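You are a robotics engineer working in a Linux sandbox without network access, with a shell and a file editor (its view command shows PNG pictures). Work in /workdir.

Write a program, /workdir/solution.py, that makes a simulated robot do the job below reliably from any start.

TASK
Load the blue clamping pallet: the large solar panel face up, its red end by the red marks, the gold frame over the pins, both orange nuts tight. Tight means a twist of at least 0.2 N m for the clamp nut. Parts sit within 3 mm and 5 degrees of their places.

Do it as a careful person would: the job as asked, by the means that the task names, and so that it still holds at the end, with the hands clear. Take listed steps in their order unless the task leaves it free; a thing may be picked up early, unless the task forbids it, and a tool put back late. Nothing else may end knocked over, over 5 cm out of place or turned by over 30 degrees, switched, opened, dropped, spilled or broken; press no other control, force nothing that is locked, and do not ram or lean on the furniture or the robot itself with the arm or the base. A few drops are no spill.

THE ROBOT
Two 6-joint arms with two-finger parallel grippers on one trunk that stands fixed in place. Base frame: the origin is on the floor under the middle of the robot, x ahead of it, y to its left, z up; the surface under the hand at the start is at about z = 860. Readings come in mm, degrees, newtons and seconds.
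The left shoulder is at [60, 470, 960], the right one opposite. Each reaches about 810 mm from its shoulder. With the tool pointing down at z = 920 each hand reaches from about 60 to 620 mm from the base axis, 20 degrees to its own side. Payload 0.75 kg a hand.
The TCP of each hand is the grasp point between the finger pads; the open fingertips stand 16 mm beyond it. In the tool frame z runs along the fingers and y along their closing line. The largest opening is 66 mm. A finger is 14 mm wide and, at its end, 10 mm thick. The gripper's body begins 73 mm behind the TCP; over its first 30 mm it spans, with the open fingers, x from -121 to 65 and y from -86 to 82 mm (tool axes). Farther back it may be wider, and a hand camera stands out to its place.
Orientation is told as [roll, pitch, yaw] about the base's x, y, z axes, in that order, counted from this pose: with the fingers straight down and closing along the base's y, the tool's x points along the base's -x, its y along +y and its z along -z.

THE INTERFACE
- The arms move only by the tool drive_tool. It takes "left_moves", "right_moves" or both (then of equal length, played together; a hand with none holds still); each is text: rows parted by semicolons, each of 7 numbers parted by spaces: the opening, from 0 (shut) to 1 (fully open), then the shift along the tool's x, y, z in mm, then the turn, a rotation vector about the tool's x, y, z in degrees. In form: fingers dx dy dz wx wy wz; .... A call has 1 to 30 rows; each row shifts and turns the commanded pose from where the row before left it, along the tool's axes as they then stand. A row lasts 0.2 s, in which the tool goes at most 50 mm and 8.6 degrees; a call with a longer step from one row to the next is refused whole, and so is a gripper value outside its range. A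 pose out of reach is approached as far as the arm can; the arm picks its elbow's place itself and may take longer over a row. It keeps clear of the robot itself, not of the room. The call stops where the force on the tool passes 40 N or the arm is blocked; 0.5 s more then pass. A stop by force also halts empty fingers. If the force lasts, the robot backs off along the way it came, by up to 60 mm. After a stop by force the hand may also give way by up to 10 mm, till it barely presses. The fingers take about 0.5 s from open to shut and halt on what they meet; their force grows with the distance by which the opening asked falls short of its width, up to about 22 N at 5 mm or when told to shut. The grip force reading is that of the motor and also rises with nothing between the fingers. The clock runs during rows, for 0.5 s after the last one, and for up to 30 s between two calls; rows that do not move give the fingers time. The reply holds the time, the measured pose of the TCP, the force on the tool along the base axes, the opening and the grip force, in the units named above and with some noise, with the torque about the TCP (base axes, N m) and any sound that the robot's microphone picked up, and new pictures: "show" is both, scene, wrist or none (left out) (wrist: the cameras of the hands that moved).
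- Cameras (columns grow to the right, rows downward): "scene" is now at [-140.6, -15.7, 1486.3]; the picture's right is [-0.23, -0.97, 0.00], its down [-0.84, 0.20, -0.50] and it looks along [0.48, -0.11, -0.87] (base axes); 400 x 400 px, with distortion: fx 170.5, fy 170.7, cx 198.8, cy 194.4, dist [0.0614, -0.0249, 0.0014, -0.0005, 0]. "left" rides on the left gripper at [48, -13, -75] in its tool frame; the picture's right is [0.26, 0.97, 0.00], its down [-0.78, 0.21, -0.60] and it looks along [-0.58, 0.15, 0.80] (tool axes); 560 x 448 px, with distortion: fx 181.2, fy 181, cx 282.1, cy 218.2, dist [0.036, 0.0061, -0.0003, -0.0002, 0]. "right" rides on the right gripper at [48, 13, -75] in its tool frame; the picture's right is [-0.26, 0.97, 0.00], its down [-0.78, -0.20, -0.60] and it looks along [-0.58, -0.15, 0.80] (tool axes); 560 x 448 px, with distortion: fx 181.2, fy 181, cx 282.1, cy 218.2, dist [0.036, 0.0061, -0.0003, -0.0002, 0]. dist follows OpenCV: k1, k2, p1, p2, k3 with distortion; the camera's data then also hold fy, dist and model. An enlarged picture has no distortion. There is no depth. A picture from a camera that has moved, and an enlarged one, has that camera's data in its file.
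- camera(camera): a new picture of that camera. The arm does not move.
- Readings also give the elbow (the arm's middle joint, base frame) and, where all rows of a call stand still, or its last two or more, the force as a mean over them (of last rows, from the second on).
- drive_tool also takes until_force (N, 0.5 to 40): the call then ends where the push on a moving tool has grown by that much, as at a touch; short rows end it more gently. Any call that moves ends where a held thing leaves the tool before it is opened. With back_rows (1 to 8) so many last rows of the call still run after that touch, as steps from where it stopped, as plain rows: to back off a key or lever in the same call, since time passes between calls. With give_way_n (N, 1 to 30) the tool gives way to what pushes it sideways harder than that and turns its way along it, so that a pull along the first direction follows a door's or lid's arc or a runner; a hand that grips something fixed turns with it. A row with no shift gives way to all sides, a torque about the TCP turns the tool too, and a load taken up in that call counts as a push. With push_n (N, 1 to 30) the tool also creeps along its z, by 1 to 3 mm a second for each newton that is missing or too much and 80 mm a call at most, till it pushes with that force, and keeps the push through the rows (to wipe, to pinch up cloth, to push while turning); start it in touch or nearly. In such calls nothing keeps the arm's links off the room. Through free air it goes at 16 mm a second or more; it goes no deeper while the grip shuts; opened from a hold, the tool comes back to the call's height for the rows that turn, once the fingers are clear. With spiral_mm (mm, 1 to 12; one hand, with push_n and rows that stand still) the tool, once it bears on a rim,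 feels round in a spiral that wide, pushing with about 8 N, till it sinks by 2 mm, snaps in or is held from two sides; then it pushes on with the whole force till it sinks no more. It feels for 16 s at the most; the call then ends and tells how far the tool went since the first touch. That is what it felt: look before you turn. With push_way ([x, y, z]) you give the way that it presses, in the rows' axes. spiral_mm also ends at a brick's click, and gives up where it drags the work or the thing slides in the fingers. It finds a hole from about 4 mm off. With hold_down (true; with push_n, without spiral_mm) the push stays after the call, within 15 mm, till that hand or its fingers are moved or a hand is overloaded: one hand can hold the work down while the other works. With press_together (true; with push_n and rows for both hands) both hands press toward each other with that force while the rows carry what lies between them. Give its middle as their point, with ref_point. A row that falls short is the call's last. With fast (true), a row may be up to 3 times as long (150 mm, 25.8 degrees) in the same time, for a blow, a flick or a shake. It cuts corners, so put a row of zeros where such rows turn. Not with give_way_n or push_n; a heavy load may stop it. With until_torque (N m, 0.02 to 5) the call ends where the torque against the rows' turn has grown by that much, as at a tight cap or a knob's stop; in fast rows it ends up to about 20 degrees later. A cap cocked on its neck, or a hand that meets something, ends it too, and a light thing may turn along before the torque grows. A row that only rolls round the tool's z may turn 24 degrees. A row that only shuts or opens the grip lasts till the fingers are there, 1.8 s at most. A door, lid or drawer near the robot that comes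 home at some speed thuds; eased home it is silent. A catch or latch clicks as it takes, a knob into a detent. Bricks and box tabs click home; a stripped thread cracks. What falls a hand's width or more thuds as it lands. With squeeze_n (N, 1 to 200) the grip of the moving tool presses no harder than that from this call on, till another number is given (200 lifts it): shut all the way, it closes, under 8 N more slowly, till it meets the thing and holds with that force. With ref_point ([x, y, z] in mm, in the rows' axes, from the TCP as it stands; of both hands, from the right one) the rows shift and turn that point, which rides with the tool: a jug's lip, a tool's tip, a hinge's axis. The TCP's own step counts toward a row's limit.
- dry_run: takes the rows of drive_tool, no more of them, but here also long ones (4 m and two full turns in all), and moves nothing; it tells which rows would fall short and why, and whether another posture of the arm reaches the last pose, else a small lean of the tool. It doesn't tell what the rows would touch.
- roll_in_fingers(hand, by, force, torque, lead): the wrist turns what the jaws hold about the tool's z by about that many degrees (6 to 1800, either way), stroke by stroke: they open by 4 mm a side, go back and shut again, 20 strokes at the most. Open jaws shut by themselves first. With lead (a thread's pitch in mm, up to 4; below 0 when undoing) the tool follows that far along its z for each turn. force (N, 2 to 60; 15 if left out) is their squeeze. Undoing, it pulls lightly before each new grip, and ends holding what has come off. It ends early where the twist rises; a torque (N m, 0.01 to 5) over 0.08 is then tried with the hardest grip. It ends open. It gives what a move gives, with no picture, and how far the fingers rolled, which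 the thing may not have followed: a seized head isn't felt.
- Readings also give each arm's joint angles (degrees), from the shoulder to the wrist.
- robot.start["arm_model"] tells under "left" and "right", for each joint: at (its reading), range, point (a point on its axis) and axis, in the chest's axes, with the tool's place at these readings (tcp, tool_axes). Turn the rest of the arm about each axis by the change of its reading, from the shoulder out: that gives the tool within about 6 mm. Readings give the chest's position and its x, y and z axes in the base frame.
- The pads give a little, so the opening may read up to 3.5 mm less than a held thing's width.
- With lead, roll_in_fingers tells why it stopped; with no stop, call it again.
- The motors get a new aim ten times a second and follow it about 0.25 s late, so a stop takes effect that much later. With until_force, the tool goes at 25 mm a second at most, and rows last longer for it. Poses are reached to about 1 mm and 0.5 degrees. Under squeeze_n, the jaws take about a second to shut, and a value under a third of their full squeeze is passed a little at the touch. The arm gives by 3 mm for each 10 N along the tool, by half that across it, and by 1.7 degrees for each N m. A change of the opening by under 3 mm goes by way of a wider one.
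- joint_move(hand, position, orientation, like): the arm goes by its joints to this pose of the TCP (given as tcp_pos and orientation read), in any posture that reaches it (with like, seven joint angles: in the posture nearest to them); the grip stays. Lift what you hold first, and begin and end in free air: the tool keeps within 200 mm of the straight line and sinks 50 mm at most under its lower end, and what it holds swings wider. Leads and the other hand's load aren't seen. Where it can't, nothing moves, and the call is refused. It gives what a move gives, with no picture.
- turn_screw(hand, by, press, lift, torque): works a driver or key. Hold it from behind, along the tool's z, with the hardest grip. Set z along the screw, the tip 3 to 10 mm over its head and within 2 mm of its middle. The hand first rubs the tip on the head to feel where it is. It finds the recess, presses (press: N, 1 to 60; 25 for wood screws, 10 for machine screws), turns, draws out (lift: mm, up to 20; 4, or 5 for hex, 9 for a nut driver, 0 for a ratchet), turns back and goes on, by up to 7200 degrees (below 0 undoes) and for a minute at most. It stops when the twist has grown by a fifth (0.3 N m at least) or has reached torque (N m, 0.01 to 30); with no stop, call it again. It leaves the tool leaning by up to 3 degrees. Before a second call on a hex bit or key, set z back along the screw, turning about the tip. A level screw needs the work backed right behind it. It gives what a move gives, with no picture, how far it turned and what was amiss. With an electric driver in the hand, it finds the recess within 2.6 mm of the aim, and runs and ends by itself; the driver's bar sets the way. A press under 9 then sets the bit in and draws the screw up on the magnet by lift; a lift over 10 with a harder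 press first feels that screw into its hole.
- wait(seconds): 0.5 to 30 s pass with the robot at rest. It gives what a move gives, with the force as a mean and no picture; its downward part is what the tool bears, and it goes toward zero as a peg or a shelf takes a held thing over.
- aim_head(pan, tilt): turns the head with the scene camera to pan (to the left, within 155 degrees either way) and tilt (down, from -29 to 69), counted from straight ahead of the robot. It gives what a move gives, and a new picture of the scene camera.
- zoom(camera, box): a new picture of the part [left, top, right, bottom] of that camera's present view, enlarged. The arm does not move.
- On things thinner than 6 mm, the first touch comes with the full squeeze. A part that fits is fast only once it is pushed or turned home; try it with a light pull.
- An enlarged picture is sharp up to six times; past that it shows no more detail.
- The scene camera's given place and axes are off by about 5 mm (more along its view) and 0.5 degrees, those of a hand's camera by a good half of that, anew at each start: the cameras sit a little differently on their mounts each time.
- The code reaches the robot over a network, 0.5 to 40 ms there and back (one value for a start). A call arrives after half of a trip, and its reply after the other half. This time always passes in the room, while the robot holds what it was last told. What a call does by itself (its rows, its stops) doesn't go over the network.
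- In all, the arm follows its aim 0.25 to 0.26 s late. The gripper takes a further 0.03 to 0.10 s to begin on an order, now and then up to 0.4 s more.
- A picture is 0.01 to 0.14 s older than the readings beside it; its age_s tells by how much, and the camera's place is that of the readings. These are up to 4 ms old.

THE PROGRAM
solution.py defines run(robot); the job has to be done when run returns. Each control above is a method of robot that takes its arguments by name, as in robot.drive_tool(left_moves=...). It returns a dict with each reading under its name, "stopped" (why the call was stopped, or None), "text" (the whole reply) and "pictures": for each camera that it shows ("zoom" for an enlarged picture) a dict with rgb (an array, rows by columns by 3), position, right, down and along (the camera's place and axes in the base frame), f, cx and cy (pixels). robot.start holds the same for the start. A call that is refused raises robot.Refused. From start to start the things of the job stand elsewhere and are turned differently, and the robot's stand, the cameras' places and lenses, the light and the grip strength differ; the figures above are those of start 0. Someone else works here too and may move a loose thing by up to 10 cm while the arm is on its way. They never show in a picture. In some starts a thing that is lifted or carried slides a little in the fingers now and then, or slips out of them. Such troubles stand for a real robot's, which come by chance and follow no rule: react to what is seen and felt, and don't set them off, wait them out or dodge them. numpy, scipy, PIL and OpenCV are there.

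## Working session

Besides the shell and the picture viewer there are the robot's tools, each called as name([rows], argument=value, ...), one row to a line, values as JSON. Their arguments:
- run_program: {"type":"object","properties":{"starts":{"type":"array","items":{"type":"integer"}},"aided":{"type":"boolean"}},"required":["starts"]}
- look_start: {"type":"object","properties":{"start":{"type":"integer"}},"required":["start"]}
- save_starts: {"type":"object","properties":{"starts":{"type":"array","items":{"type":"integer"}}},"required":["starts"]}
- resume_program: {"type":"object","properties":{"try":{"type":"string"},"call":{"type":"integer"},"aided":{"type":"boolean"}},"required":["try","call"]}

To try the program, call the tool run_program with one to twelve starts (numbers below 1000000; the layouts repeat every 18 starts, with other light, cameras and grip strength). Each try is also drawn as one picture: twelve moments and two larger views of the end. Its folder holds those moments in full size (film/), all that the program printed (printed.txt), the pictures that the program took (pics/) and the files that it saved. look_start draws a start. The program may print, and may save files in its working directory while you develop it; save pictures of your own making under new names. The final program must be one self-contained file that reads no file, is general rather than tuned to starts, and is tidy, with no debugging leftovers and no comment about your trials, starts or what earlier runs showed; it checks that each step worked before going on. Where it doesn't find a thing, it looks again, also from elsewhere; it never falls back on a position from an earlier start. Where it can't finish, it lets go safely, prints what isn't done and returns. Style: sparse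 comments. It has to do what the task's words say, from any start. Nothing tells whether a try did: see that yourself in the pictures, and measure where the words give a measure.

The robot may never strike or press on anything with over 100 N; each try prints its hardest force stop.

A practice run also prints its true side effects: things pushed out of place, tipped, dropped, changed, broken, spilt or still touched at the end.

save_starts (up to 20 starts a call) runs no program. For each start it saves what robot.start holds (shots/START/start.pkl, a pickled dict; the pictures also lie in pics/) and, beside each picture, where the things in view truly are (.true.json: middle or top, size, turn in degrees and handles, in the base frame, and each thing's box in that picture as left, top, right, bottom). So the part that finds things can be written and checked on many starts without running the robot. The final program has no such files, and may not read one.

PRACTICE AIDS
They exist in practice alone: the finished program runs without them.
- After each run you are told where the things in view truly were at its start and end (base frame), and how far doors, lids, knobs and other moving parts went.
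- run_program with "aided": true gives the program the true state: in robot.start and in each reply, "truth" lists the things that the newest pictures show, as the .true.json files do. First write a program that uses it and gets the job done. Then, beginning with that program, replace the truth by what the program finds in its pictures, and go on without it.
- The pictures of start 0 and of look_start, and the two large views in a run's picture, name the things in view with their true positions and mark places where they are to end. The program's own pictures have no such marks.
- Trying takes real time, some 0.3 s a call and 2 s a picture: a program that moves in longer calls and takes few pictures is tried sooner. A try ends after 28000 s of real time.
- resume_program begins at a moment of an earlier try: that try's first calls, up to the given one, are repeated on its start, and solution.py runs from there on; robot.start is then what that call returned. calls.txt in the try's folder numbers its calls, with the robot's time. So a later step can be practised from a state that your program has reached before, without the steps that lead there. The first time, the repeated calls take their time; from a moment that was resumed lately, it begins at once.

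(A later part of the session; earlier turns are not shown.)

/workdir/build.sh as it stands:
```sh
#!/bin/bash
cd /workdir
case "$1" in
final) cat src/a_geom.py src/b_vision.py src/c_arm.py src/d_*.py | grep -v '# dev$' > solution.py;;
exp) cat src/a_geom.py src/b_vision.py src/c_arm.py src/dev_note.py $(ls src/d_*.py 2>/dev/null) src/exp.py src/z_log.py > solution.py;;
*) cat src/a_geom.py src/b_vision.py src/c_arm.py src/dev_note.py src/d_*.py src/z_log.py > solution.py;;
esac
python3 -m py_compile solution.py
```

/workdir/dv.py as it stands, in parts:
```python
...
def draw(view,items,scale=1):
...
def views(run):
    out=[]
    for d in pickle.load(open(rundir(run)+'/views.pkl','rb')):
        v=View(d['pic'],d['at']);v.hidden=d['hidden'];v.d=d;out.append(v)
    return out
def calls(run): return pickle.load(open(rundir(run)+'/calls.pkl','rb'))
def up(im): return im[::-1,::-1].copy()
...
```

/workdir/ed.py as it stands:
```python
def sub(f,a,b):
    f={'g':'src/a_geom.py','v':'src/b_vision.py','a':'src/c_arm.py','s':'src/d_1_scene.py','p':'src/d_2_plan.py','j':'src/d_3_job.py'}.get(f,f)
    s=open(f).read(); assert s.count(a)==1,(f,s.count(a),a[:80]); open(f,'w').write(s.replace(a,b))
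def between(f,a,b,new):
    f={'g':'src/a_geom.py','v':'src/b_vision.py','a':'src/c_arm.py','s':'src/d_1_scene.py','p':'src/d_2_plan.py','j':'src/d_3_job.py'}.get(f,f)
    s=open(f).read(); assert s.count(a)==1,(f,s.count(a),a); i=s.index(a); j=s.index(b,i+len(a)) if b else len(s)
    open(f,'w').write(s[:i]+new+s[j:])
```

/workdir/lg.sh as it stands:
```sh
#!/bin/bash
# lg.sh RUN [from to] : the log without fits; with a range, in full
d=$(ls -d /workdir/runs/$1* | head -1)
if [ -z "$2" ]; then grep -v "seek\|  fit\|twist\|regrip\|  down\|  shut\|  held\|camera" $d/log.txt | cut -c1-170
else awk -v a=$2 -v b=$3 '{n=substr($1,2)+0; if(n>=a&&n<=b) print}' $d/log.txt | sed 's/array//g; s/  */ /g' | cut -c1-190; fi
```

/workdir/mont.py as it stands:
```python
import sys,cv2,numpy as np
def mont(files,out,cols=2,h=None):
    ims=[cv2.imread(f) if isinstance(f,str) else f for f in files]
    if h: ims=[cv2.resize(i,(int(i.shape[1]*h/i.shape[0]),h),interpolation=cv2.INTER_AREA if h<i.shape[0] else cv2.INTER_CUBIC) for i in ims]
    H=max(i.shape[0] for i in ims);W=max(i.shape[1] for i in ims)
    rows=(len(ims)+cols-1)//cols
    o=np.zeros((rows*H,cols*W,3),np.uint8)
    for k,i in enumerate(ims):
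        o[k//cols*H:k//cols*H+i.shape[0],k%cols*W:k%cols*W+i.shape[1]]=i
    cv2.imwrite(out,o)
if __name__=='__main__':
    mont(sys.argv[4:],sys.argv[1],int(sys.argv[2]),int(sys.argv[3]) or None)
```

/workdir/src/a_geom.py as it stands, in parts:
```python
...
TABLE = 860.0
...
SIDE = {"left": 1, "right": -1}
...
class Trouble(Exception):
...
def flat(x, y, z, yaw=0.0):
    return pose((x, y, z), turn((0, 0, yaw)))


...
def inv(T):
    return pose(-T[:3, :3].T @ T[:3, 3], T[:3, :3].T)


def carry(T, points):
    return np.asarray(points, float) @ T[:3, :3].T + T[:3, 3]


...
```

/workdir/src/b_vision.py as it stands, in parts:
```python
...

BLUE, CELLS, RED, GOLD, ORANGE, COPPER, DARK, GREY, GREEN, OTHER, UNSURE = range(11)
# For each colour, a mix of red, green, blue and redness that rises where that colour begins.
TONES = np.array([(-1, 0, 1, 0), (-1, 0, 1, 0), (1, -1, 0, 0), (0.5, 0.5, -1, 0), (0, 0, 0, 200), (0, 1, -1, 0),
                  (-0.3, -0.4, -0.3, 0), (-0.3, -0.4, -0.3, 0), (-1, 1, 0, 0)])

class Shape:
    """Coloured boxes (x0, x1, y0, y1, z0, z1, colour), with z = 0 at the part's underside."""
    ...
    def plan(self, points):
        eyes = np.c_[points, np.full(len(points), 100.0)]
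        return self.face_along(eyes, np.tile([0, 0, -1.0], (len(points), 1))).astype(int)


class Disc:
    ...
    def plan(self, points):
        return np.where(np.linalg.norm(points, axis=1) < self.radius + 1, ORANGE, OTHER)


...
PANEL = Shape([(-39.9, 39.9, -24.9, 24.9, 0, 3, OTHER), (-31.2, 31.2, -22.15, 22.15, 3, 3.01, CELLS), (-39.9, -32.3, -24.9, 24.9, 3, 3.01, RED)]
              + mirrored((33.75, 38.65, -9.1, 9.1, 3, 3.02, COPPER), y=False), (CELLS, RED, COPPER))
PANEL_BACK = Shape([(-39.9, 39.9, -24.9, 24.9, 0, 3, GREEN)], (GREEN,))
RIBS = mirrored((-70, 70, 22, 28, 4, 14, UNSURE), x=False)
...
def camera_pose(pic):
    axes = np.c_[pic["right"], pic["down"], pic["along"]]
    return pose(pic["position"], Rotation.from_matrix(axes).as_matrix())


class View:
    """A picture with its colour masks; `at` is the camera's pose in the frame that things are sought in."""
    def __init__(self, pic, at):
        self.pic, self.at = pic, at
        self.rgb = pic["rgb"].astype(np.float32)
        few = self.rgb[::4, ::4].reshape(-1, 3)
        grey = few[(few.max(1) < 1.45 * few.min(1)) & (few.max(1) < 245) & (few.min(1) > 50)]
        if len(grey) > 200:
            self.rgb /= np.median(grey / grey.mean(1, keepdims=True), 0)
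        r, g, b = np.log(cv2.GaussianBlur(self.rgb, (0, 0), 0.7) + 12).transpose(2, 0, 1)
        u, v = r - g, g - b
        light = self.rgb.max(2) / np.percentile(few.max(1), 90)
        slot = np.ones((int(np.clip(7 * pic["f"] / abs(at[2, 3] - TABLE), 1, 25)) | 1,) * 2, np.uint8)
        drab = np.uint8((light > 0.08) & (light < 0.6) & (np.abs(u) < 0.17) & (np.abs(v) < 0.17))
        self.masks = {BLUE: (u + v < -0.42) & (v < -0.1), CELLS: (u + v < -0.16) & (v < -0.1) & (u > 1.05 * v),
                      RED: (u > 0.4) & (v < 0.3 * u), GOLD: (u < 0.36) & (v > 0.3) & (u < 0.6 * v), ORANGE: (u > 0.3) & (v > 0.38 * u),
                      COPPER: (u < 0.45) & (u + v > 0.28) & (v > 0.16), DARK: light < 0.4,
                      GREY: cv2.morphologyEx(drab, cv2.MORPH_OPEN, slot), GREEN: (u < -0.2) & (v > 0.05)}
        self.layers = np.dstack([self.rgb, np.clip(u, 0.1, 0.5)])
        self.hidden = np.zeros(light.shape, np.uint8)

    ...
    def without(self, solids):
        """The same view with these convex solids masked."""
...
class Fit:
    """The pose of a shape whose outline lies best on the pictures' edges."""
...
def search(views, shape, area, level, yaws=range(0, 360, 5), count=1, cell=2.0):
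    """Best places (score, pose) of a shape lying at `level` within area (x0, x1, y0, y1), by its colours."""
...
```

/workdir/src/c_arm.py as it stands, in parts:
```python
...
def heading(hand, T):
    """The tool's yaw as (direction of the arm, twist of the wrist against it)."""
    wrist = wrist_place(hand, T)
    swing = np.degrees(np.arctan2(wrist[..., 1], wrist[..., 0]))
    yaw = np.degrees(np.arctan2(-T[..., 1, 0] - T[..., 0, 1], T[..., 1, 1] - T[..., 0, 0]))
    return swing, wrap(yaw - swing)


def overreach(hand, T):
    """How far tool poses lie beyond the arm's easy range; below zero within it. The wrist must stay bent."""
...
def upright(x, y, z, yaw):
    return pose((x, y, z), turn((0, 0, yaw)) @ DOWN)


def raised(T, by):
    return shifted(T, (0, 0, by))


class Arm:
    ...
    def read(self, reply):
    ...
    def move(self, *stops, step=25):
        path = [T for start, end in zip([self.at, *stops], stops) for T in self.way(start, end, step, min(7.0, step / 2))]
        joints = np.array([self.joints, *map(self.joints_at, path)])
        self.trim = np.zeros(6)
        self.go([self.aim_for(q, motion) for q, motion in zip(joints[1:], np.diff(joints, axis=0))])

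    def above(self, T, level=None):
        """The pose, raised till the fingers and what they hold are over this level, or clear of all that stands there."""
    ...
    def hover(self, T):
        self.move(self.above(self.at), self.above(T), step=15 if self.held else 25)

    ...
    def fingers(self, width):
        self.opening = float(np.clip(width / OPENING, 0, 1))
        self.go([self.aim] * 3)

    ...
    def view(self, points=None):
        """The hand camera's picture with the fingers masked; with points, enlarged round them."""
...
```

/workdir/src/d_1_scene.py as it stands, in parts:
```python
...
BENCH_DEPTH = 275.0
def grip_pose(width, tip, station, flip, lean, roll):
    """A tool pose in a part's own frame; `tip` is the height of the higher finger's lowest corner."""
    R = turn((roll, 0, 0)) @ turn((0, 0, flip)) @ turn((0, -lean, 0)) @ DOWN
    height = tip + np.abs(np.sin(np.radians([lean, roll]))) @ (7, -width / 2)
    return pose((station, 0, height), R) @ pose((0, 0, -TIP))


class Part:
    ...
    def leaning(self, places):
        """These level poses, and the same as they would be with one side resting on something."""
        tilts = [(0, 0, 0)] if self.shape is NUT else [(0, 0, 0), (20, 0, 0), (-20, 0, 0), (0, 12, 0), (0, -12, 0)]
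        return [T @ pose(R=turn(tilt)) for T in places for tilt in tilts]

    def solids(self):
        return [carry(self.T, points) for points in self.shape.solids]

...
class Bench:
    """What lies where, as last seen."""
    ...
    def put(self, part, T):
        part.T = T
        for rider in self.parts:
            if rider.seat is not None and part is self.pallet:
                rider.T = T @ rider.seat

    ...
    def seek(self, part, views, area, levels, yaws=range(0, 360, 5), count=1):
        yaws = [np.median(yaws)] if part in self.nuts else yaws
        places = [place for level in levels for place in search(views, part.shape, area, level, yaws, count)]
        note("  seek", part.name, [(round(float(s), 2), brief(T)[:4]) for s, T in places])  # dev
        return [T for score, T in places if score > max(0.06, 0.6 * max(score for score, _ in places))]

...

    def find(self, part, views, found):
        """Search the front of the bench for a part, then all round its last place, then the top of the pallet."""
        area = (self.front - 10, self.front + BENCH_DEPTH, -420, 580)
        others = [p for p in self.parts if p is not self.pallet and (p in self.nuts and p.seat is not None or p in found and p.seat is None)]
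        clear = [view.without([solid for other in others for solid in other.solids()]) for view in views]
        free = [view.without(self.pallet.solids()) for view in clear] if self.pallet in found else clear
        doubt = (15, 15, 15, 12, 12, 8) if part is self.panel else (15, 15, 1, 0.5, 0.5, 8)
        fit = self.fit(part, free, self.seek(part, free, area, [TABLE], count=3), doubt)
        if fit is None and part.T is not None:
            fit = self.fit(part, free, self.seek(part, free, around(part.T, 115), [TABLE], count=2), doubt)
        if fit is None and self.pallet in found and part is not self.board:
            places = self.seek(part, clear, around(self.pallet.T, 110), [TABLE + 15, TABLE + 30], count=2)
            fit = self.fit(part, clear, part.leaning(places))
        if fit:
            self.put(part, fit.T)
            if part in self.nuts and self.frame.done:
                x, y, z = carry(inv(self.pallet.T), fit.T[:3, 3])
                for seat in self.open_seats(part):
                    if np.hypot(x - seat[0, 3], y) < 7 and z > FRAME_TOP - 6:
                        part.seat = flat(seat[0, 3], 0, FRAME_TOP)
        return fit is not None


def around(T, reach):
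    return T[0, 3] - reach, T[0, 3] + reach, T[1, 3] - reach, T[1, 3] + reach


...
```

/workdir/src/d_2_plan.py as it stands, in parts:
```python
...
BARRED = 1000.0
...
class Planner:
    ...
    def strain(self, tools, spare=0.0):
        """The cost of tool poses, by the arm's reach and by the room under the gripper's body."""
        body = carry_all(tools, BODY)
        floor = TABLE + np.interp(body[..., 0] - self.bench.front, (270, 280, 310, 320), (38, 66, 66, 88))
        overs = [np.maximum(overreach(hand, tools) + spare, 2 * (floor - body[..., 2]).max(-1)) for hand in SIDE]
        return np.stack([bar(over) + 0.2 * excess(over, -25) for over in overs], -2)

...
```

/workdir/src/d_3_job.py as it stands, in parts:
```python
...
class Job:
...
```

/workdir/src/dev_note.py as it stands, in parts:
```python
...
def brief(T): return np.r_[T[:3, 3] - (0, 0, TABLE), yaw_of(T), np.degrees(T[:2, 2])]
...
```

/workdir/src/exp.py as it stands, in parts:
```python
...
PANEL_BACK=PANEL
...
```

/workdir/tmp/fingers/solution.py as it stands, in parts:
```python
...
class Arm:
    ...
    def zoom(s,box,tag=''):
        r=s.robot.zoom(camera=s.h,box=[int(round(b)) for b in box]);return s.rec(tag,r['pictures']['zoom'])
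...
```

```bash
cd /workdir; for r in 052_start136 052_start138; do ./lg.sh $r | cut -c1-150; grep tipping runs/$r/log.txt | cut -c100-400; done; python3 - <<'E'
import cv2,glob,numpy as np
from mont import mont
ims=[]
for r in ('136','138'):
    f=sorted(glob.glob('/workdir/runs/052_start%s/pics/*zoom.png'%r))
    ims+=[cv2.resize(cv2.imread(x),(420,380)) for x in (f[-5],f[-4],f[-1])]
mont(ims,'/workdir/tmp/a.png',3)
E
```

```text
#10 front 283.0
#16 USE right [-0.01 -0.16 -0.13  3.74 -1.58 -2.42] [0.31 0.45 0.82 0.19 0.45 0.56] [413.99  30.03  -0.27 -39.01   0.14   0.02]
#20 PLAN panel [2379.91 1876.35  126.11]
#20 SHIFT pallet left 0 [413.99  30.03 -39.01] [428.    89.02   5.99]
#27 USE left [ 0.03 -0.02 -0.54 -5.83  0.42 -1.5 ] [0.31 0.45 0.76 0.19 0.4  0.42] [403.33   1.08   0.52 -41.95  -0.22  -0.4 ]
#27 TAKE pallet left 0 [-35.   0.  12.   0.   0.   0.]
#51 PLAN panel [1655.33  114.6 ]
#51 SHIFT panel right 187 [ 529.46 -190.51   85.59] [348.   -20.98   5.59]
#55 USE right [-0.   -0.06 -0.24  3.76 -1.44 -2.47] [0.31 0.43 0.81 0.16 0.42 0.55] [434.49 119.58   0.28   8.45  -0.13   0.04]
#55 TAKE panel right 187 [0. 0. 0. 0. 0. 0.]
#80 LAY [358.   -10.98   0.3    5.62   0.     0.  ]
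#97 USE left [ 0.03 -0.48  0.28 -5.93  0.12 -1.32] [0.32 0.33 0.53 0.14 0.29 0.42] [426.48  91.28   0.4    5.56   0.09  -0.12]
#97 TAKE panel left 87 [-16.     0.     4.02   0.   -35.     0.  ]
#120 TIP [ 438.    -10.98    0.   -177.39    0.     -0.  ] [12.72 12.72] [473.    -9.7  103.93   0.42 -55.72  -2.49]
#122   tipping [ 0.66 -0.75  3.33 -0.35 -0.5  -0.23] [-67.2  42.  -24.9  78.4  65.6  82.6] [ 0.7 -1.1  3.7] {'name': 'large solar panel', 'centre': [4
TEST OK
.1  3.7] {'name': 'large solar panel', 'centre': [488.0, 8.0, 962.0], 'size': [80.0, 50.0, 3.0], 'yaw': 3.0, 'tilt': 105, 'foot_top_z': [923.0, 1001.0]}
#10 front 245.0
#16 USE right [-0.01 -0.12  0.1  -1.43 -0.28  1.53] [0.31 0.45 0.85 0.19 0.47 0.42] [ 413.13   47.43   -0.27 -176.58   -0.41    0.09]
#20 PLAN panel [1132.19  119.18]
#20 SHIFT panel right 217 [ 285.57 -130.56 -150.38] [290.     9.86 -90.38]
#20 TAKE panel right 217 [  0.   0.   0.   0.   0. 180.]
#44 LAY [290.     9.86   3.5  -89.69   0.    -0.  ]
#61 USE left [ 0.02  0.57 -0.99 -2.09 -1.95  0.29] [0.31 0.45 0.72 0.19 0.38 0.42] [ 412.55   40.69   -0.32 -176.6     0.03    0.36]
#61 TAKE panel left 87 [-16.     0.     4.02   0.   -35.     0.  ]
#86 TIP [ 360.    319.86    0.   -169.67   -0.     -0.  ] [14.36 13.73] [394.54 326.6  103.6   15.5  -54.87 -10.4 ]
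#88   tipping [ 2.05 -1.97  3.39  0.49 -0.27 -0.61] [-54.4 -10.7  55.2  91.9  59.   50.2] [ 2.3 -0.2  3.9] {'name': 'large solar panel', 'centre': [38
TEST OK
2  3.9] {'name': 'large solar panel', 'centre': [383.0, 338.0, 959.0], 'size': [80.0, 50.0, 3.0], 'yaw': 15.0, 'tilt': 103, 'foot_top_z': [919.0, 998.0]}
```

View /workdir/tmp/a.png

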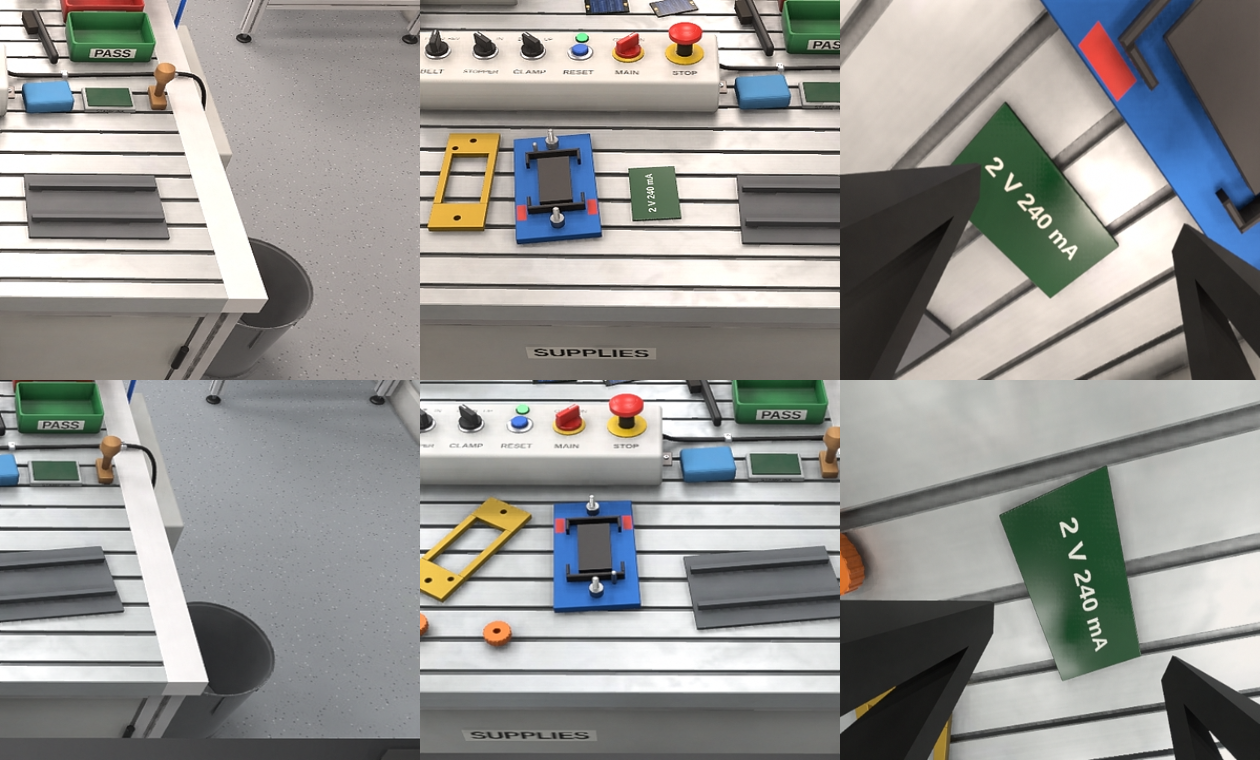

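```bash
cd /workdir; cat > tmp/gb.py <<'E'
exec(open('/workdir/dv.py').read())
def note(*a): pass
ims=[]
for r,front,land,ink in (('052_start136',283,(433,3),(603,-200)),('052_start138',245,(339,330),(553,-150))):
    C=calls(r);z=[c[2]['pictures']['zoom'] for c in C if c[0]=='zoom' and c[1].get('camera')=='scene'][-3:]
    vs=[View(p,camera_pose(p)) for p in z];b=Bench(None);b.front=front;p=b.panel;p.shape=PANEL_BACK
    for area in ((front-10,front+275,-420,580),around(flat(*ink,0),60)):
        pl=search(vs,PANEL_BACK,area,TABLE,count=2);print([(round(float(s),2),brief(T)[:4]) for s,T in pl])
        f=Fit(vs,PANEL_BACK,pl[0][1],p.doubt);print('   ',f.count,round(f.share,2),brief(f.T))
    for v in views(r)[-2:]:
        pl=search([v],PANEL_BACK,around(flat(*land,0),50),TABLE)
        f=Fit([v],PANEL_BACK,pl[0][1],p.doubt);print('  wrist',round(pl[0][0],2),f.count,round(f.share,2),brief(f.T),f.spread)
        im=draw(v,[(PANEL_BACK,f.T)]);im[v.masks[GREEN]]//=2;ims.append(cv2.resize(up(im),None,fx=.75,fy=.75))
mont(ims,'/workdir/tmp/a.png',4)
E
python3 tmp/gb.py | sed 's/array//g'
```

```text
[(0.68, ([ 431.,   -2.,    0., -175.])), (0.3, ([405.,  -4.,   0.,   5.]))]
    86 0.72 [ 431.73   -2.38    0.64 -175.47   -0.     -0.21]
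[(0.32, ([ 603., -220.,    0.,   90.])), (0.28, ([ 629., -210.,    0.,    0.]))]
    152 0.67 [ 608.51 -197.48    0.14   86.52   10.75    1.16]
  wrist 0.72 95 0.73 [416.55 -13.8    0.85   2.61  -0.2   -0.26] [4.06 3.28 6.12 3.17 2.67 1.63]
  wrist 0.61 63 0.88 [417.93 -13.83  -0.19   1.87   1.15   1.09] [ 7.15  7.43 11.28  7.24  6.76  4.32]
[(0.41, ([ 353.,  342.,    0., -170.])), (0.25, ([ 379.,  346.,    0., -175.]))]
    100 0.58 [ 351.94  343.84    0.64 -171.42    0.94   -1.03]
[(0.35, ([ 573., -152.,    0.,   90.])), (0.25, ([ 599., -144.,    0.,    0.]))]
    203 0.73 [ 576.32 -132.47   -0.68   87.39   10.44    1.35]
  wrist 0.1 7 0.08 [369.19 332.72  -3.82 130.63   2.16   0.24] [ 9.44  6.41 10.99  8.89 11.42  6.63]
  wrist 0.71 126 0.73 [ 350.29  322.12    0.95 -172.88   -0.34    0.39] [0.07 0.07 0.31 1.64 0.75 0.15]
```

View /workdir/tmp/a.png

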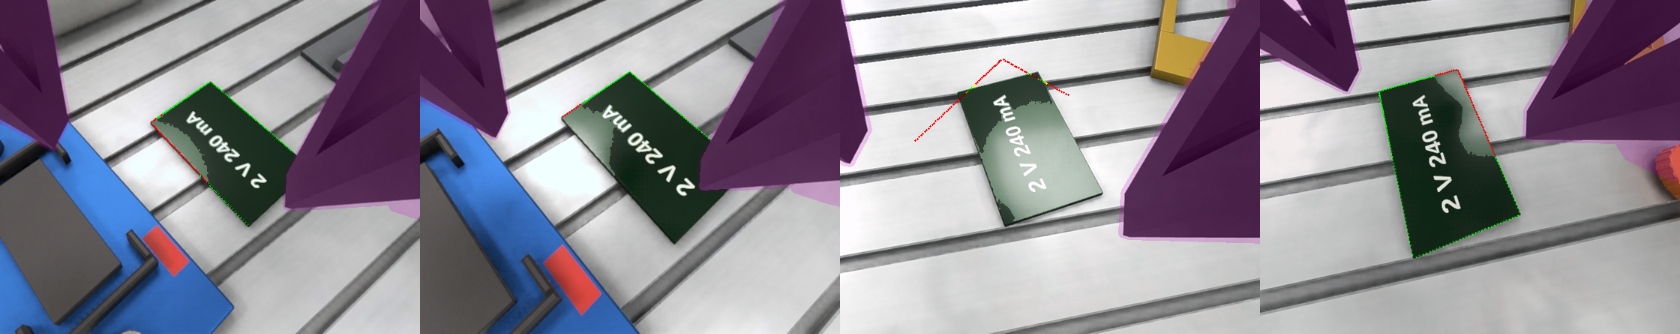

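```bash
cd /workdir; python3 - <<'E'
from ed import *
f='g' if 'BLUE, CELLS, RED' in open('src/a_geom.py').read() else 'v'
sub(f,'(-1, 1, 0, 0)])','(-0.7, 1, -0.5, 0)])')
sub(f,'Shape([(-39.9, 39.9, -24.9, 24.9, 0, 3, GREEN)], (GREEN,))','Shape([(-39.9, 39.9, -24.9, 24.9, 0, 0.01, OTHER), (-39.9, 39.9, -24.9, 24.9, 2.99, 3, GREEN)], (GREEN,))')
sub('v','GREEN: (u < -0.2) & (v > 0.05)}','GREEN: (u < -0.04) & (v > 0.03) & (v - u > 0.11)}')
between('s','''    def find(self, part, views, found):''','''        if fit:
            self.put(part, fit.T)''','''    def find(self, part, views, found):
        """Find a part among those found before it. The panel may lie face down; the ink pad further back looks much the same."""
        fit = None
        for shape in (PANEL, PANEL_BACK) if part is self.panel else (part.shape,):
            if fit is None:
                part.shape = shape
                fit = self.locate(part, views, found)
        if fit and part.shape is PANEL_BACK and fit.T[0, 3] > self.front + BENCH_DEPTH + 10:
            fit = None
''')
sub('s','''    def find(self, part, views, found):''','''    def locate(self, part, views, found):
        """Search the front of the bench for a part, then all round its last place, then the top of the pallet."""
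        area = (self.front - 10, self.front + BENCH_DEPTH, -420, 580)
        others = [p for p in self.parts if p is not self.pallet and (p in self.nuts and p.seat is not None or p in found and p.seat is None)]
        clear = [view.without([solid for other in others for solid in other.solids()]) for view in views]
        free = [view.without(self.pallet.solids()) for view in clear] if self.pallet in found else clear
        doubt = (15, 15, 15, 12, 12, 8) if part is self.panel else (15, 15, 1, 0.5, 0.5, 8)
        fit = self.fit(part, free, self.seek(part, free, area, [TABLE], count=3), doubt)
        if fit is None and part.T is not None and part.shape is not PANEL_BACK:
            fit = self.fit(part, free, self.seek(part, free, around(part.T, 115), [TABLE], count=2), doubt)
        if fit is None and self.pallet in found and part is not self.board:
            places = self.seek(part, clear, around(self.pallet.T, 110), [TABLE + 15, TABLE + 30], count=2)
            fit = self.fit(part, clear, part.leaning(places))
        return fit

    def find(self, part, views, found):''')
E
python3 tmp/gb.py | sed 's/array//g'
cat > src/exp.py <<'E'
REPLAY=None
# drop tests: turn the panel face down (first time) and let it go from random heights and leans round the pallet or board; the frame is let go rolled
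DROP={"panel","frame"}
RNG=[None]
_insert=Job.insert
def insert(self,seat,*a):
    arm=self.arm;part=arm.held
    if part.name in DROP:
        rng=RNG[0];DROP.discard(part.name)
        for _ in range(400):
            d=rng.uniform(-1,1,3)*{"panel":(70,90,180),"frame":(35,35,25)}[part.name]
            if part.name=="panel":
                L=flat(*carry(self.bench.pallet.T,(d[0],d[1],0))[:2],TABLE+10,d[2]);T=L@flat(-28,0,125)@grip_pose(0,0,0,0,-88,0)
                ok=self.plan.strain(T[None])[list(SIDE).index(arm.hand),0]<BARRED and L[0,3]>self.bench.front+90
            else:
                T=arm.above(self.bench.pallet.T@seat@flat(d[0],d[1],0,d[2])@inv(arm.held_at));ok=overreach(arm.hand,T)<10 and T[0,3]>self.bench.front+45
            if ok: break
        note("DROP",part.name,d,ok)
        if ok and part.name=="panel":
            over=upright(*T[:3,3],sum(heading(arm.hand,T)))
            arm.move(raised(arm.at,T[2,3]-arm.at[2,3]),over,T,step=15);arm.fingers(66);arm.held=None;arm.move(over)
        elif ok: arm.hover(T);arm.fingers(66)
        if ok: raise Trouble("the %s dropped"%part.name)
    return _insert(self,seat,*a)
Job.insert=insert
_advance=Job.advance
def advance(self):
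    if self.bench.frame.done: print("TEST OK");raise SystemExit
    return _advance(self)
Job.advance=advance
_r0=run
def run(robot):
    RNG[0]=np.random.default_rng(int(1000*np.abs(robot.start["left_tcp_pos"]).sum()))
    try: _r0(robot)
    except SystemExit: pass
E
./build.sh exp
```

```text
[(0.94, ([ 431.,   -2.,    0., -175.])), (0.45, ([457.,  -2.,   0.,   0.]))]
    217 0.89 [ 430.25   -2.65    1.75 -175.64   -0.58    0.06]
[(0.48, ([ 611., -210.,    0.,   90.])), (0.19, ([ 585., -210.,    0.,    0.]))]
    119 0.4 [ 609.61 -200.12   -5.4    89.79   -0.04   -0.5 ]
  wrist 0.9 201 0.93 [416.41 -12.99   1.97   2.21   0.66   0.9 ] [0.26 0.41 0.86 0.56 0.69 0.27]
  wrist 0.84 207 0.94 [417.06 -12.93   1.48   2.35   0.97   0.9 ] [0.11 0.26 0.62 0.5  0.75 0.22]
[(0.95, ([351., 344.,   0.,  10.])), (0.47, ([ 377.,  348.,    0., -170.]))]
    221 0.9 [349.03 340.34   7.22  10.13   4.79  -2.19]
[(0.5, ([ 575., -144.,    0.,   90.])), (0.18, ([ 575., -170.,    0.,   95.]))]
    184 0.5 [ 574.6  -133.85   -3.28   89.92   -0.05   -0.46]
  wrist 0.76 242 0.94 [348.55 322.33   4.93   7.16   0.06   0.26] [0.23 0.15 0.51 0.51 0.35 0.13]
  wrist 0.92 287 0.92 [350.17 322.12   1.55   7.01  -0.28   0.9 ] [0.05 0.05 0.23 0.92 0.41 0.1 ]
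```

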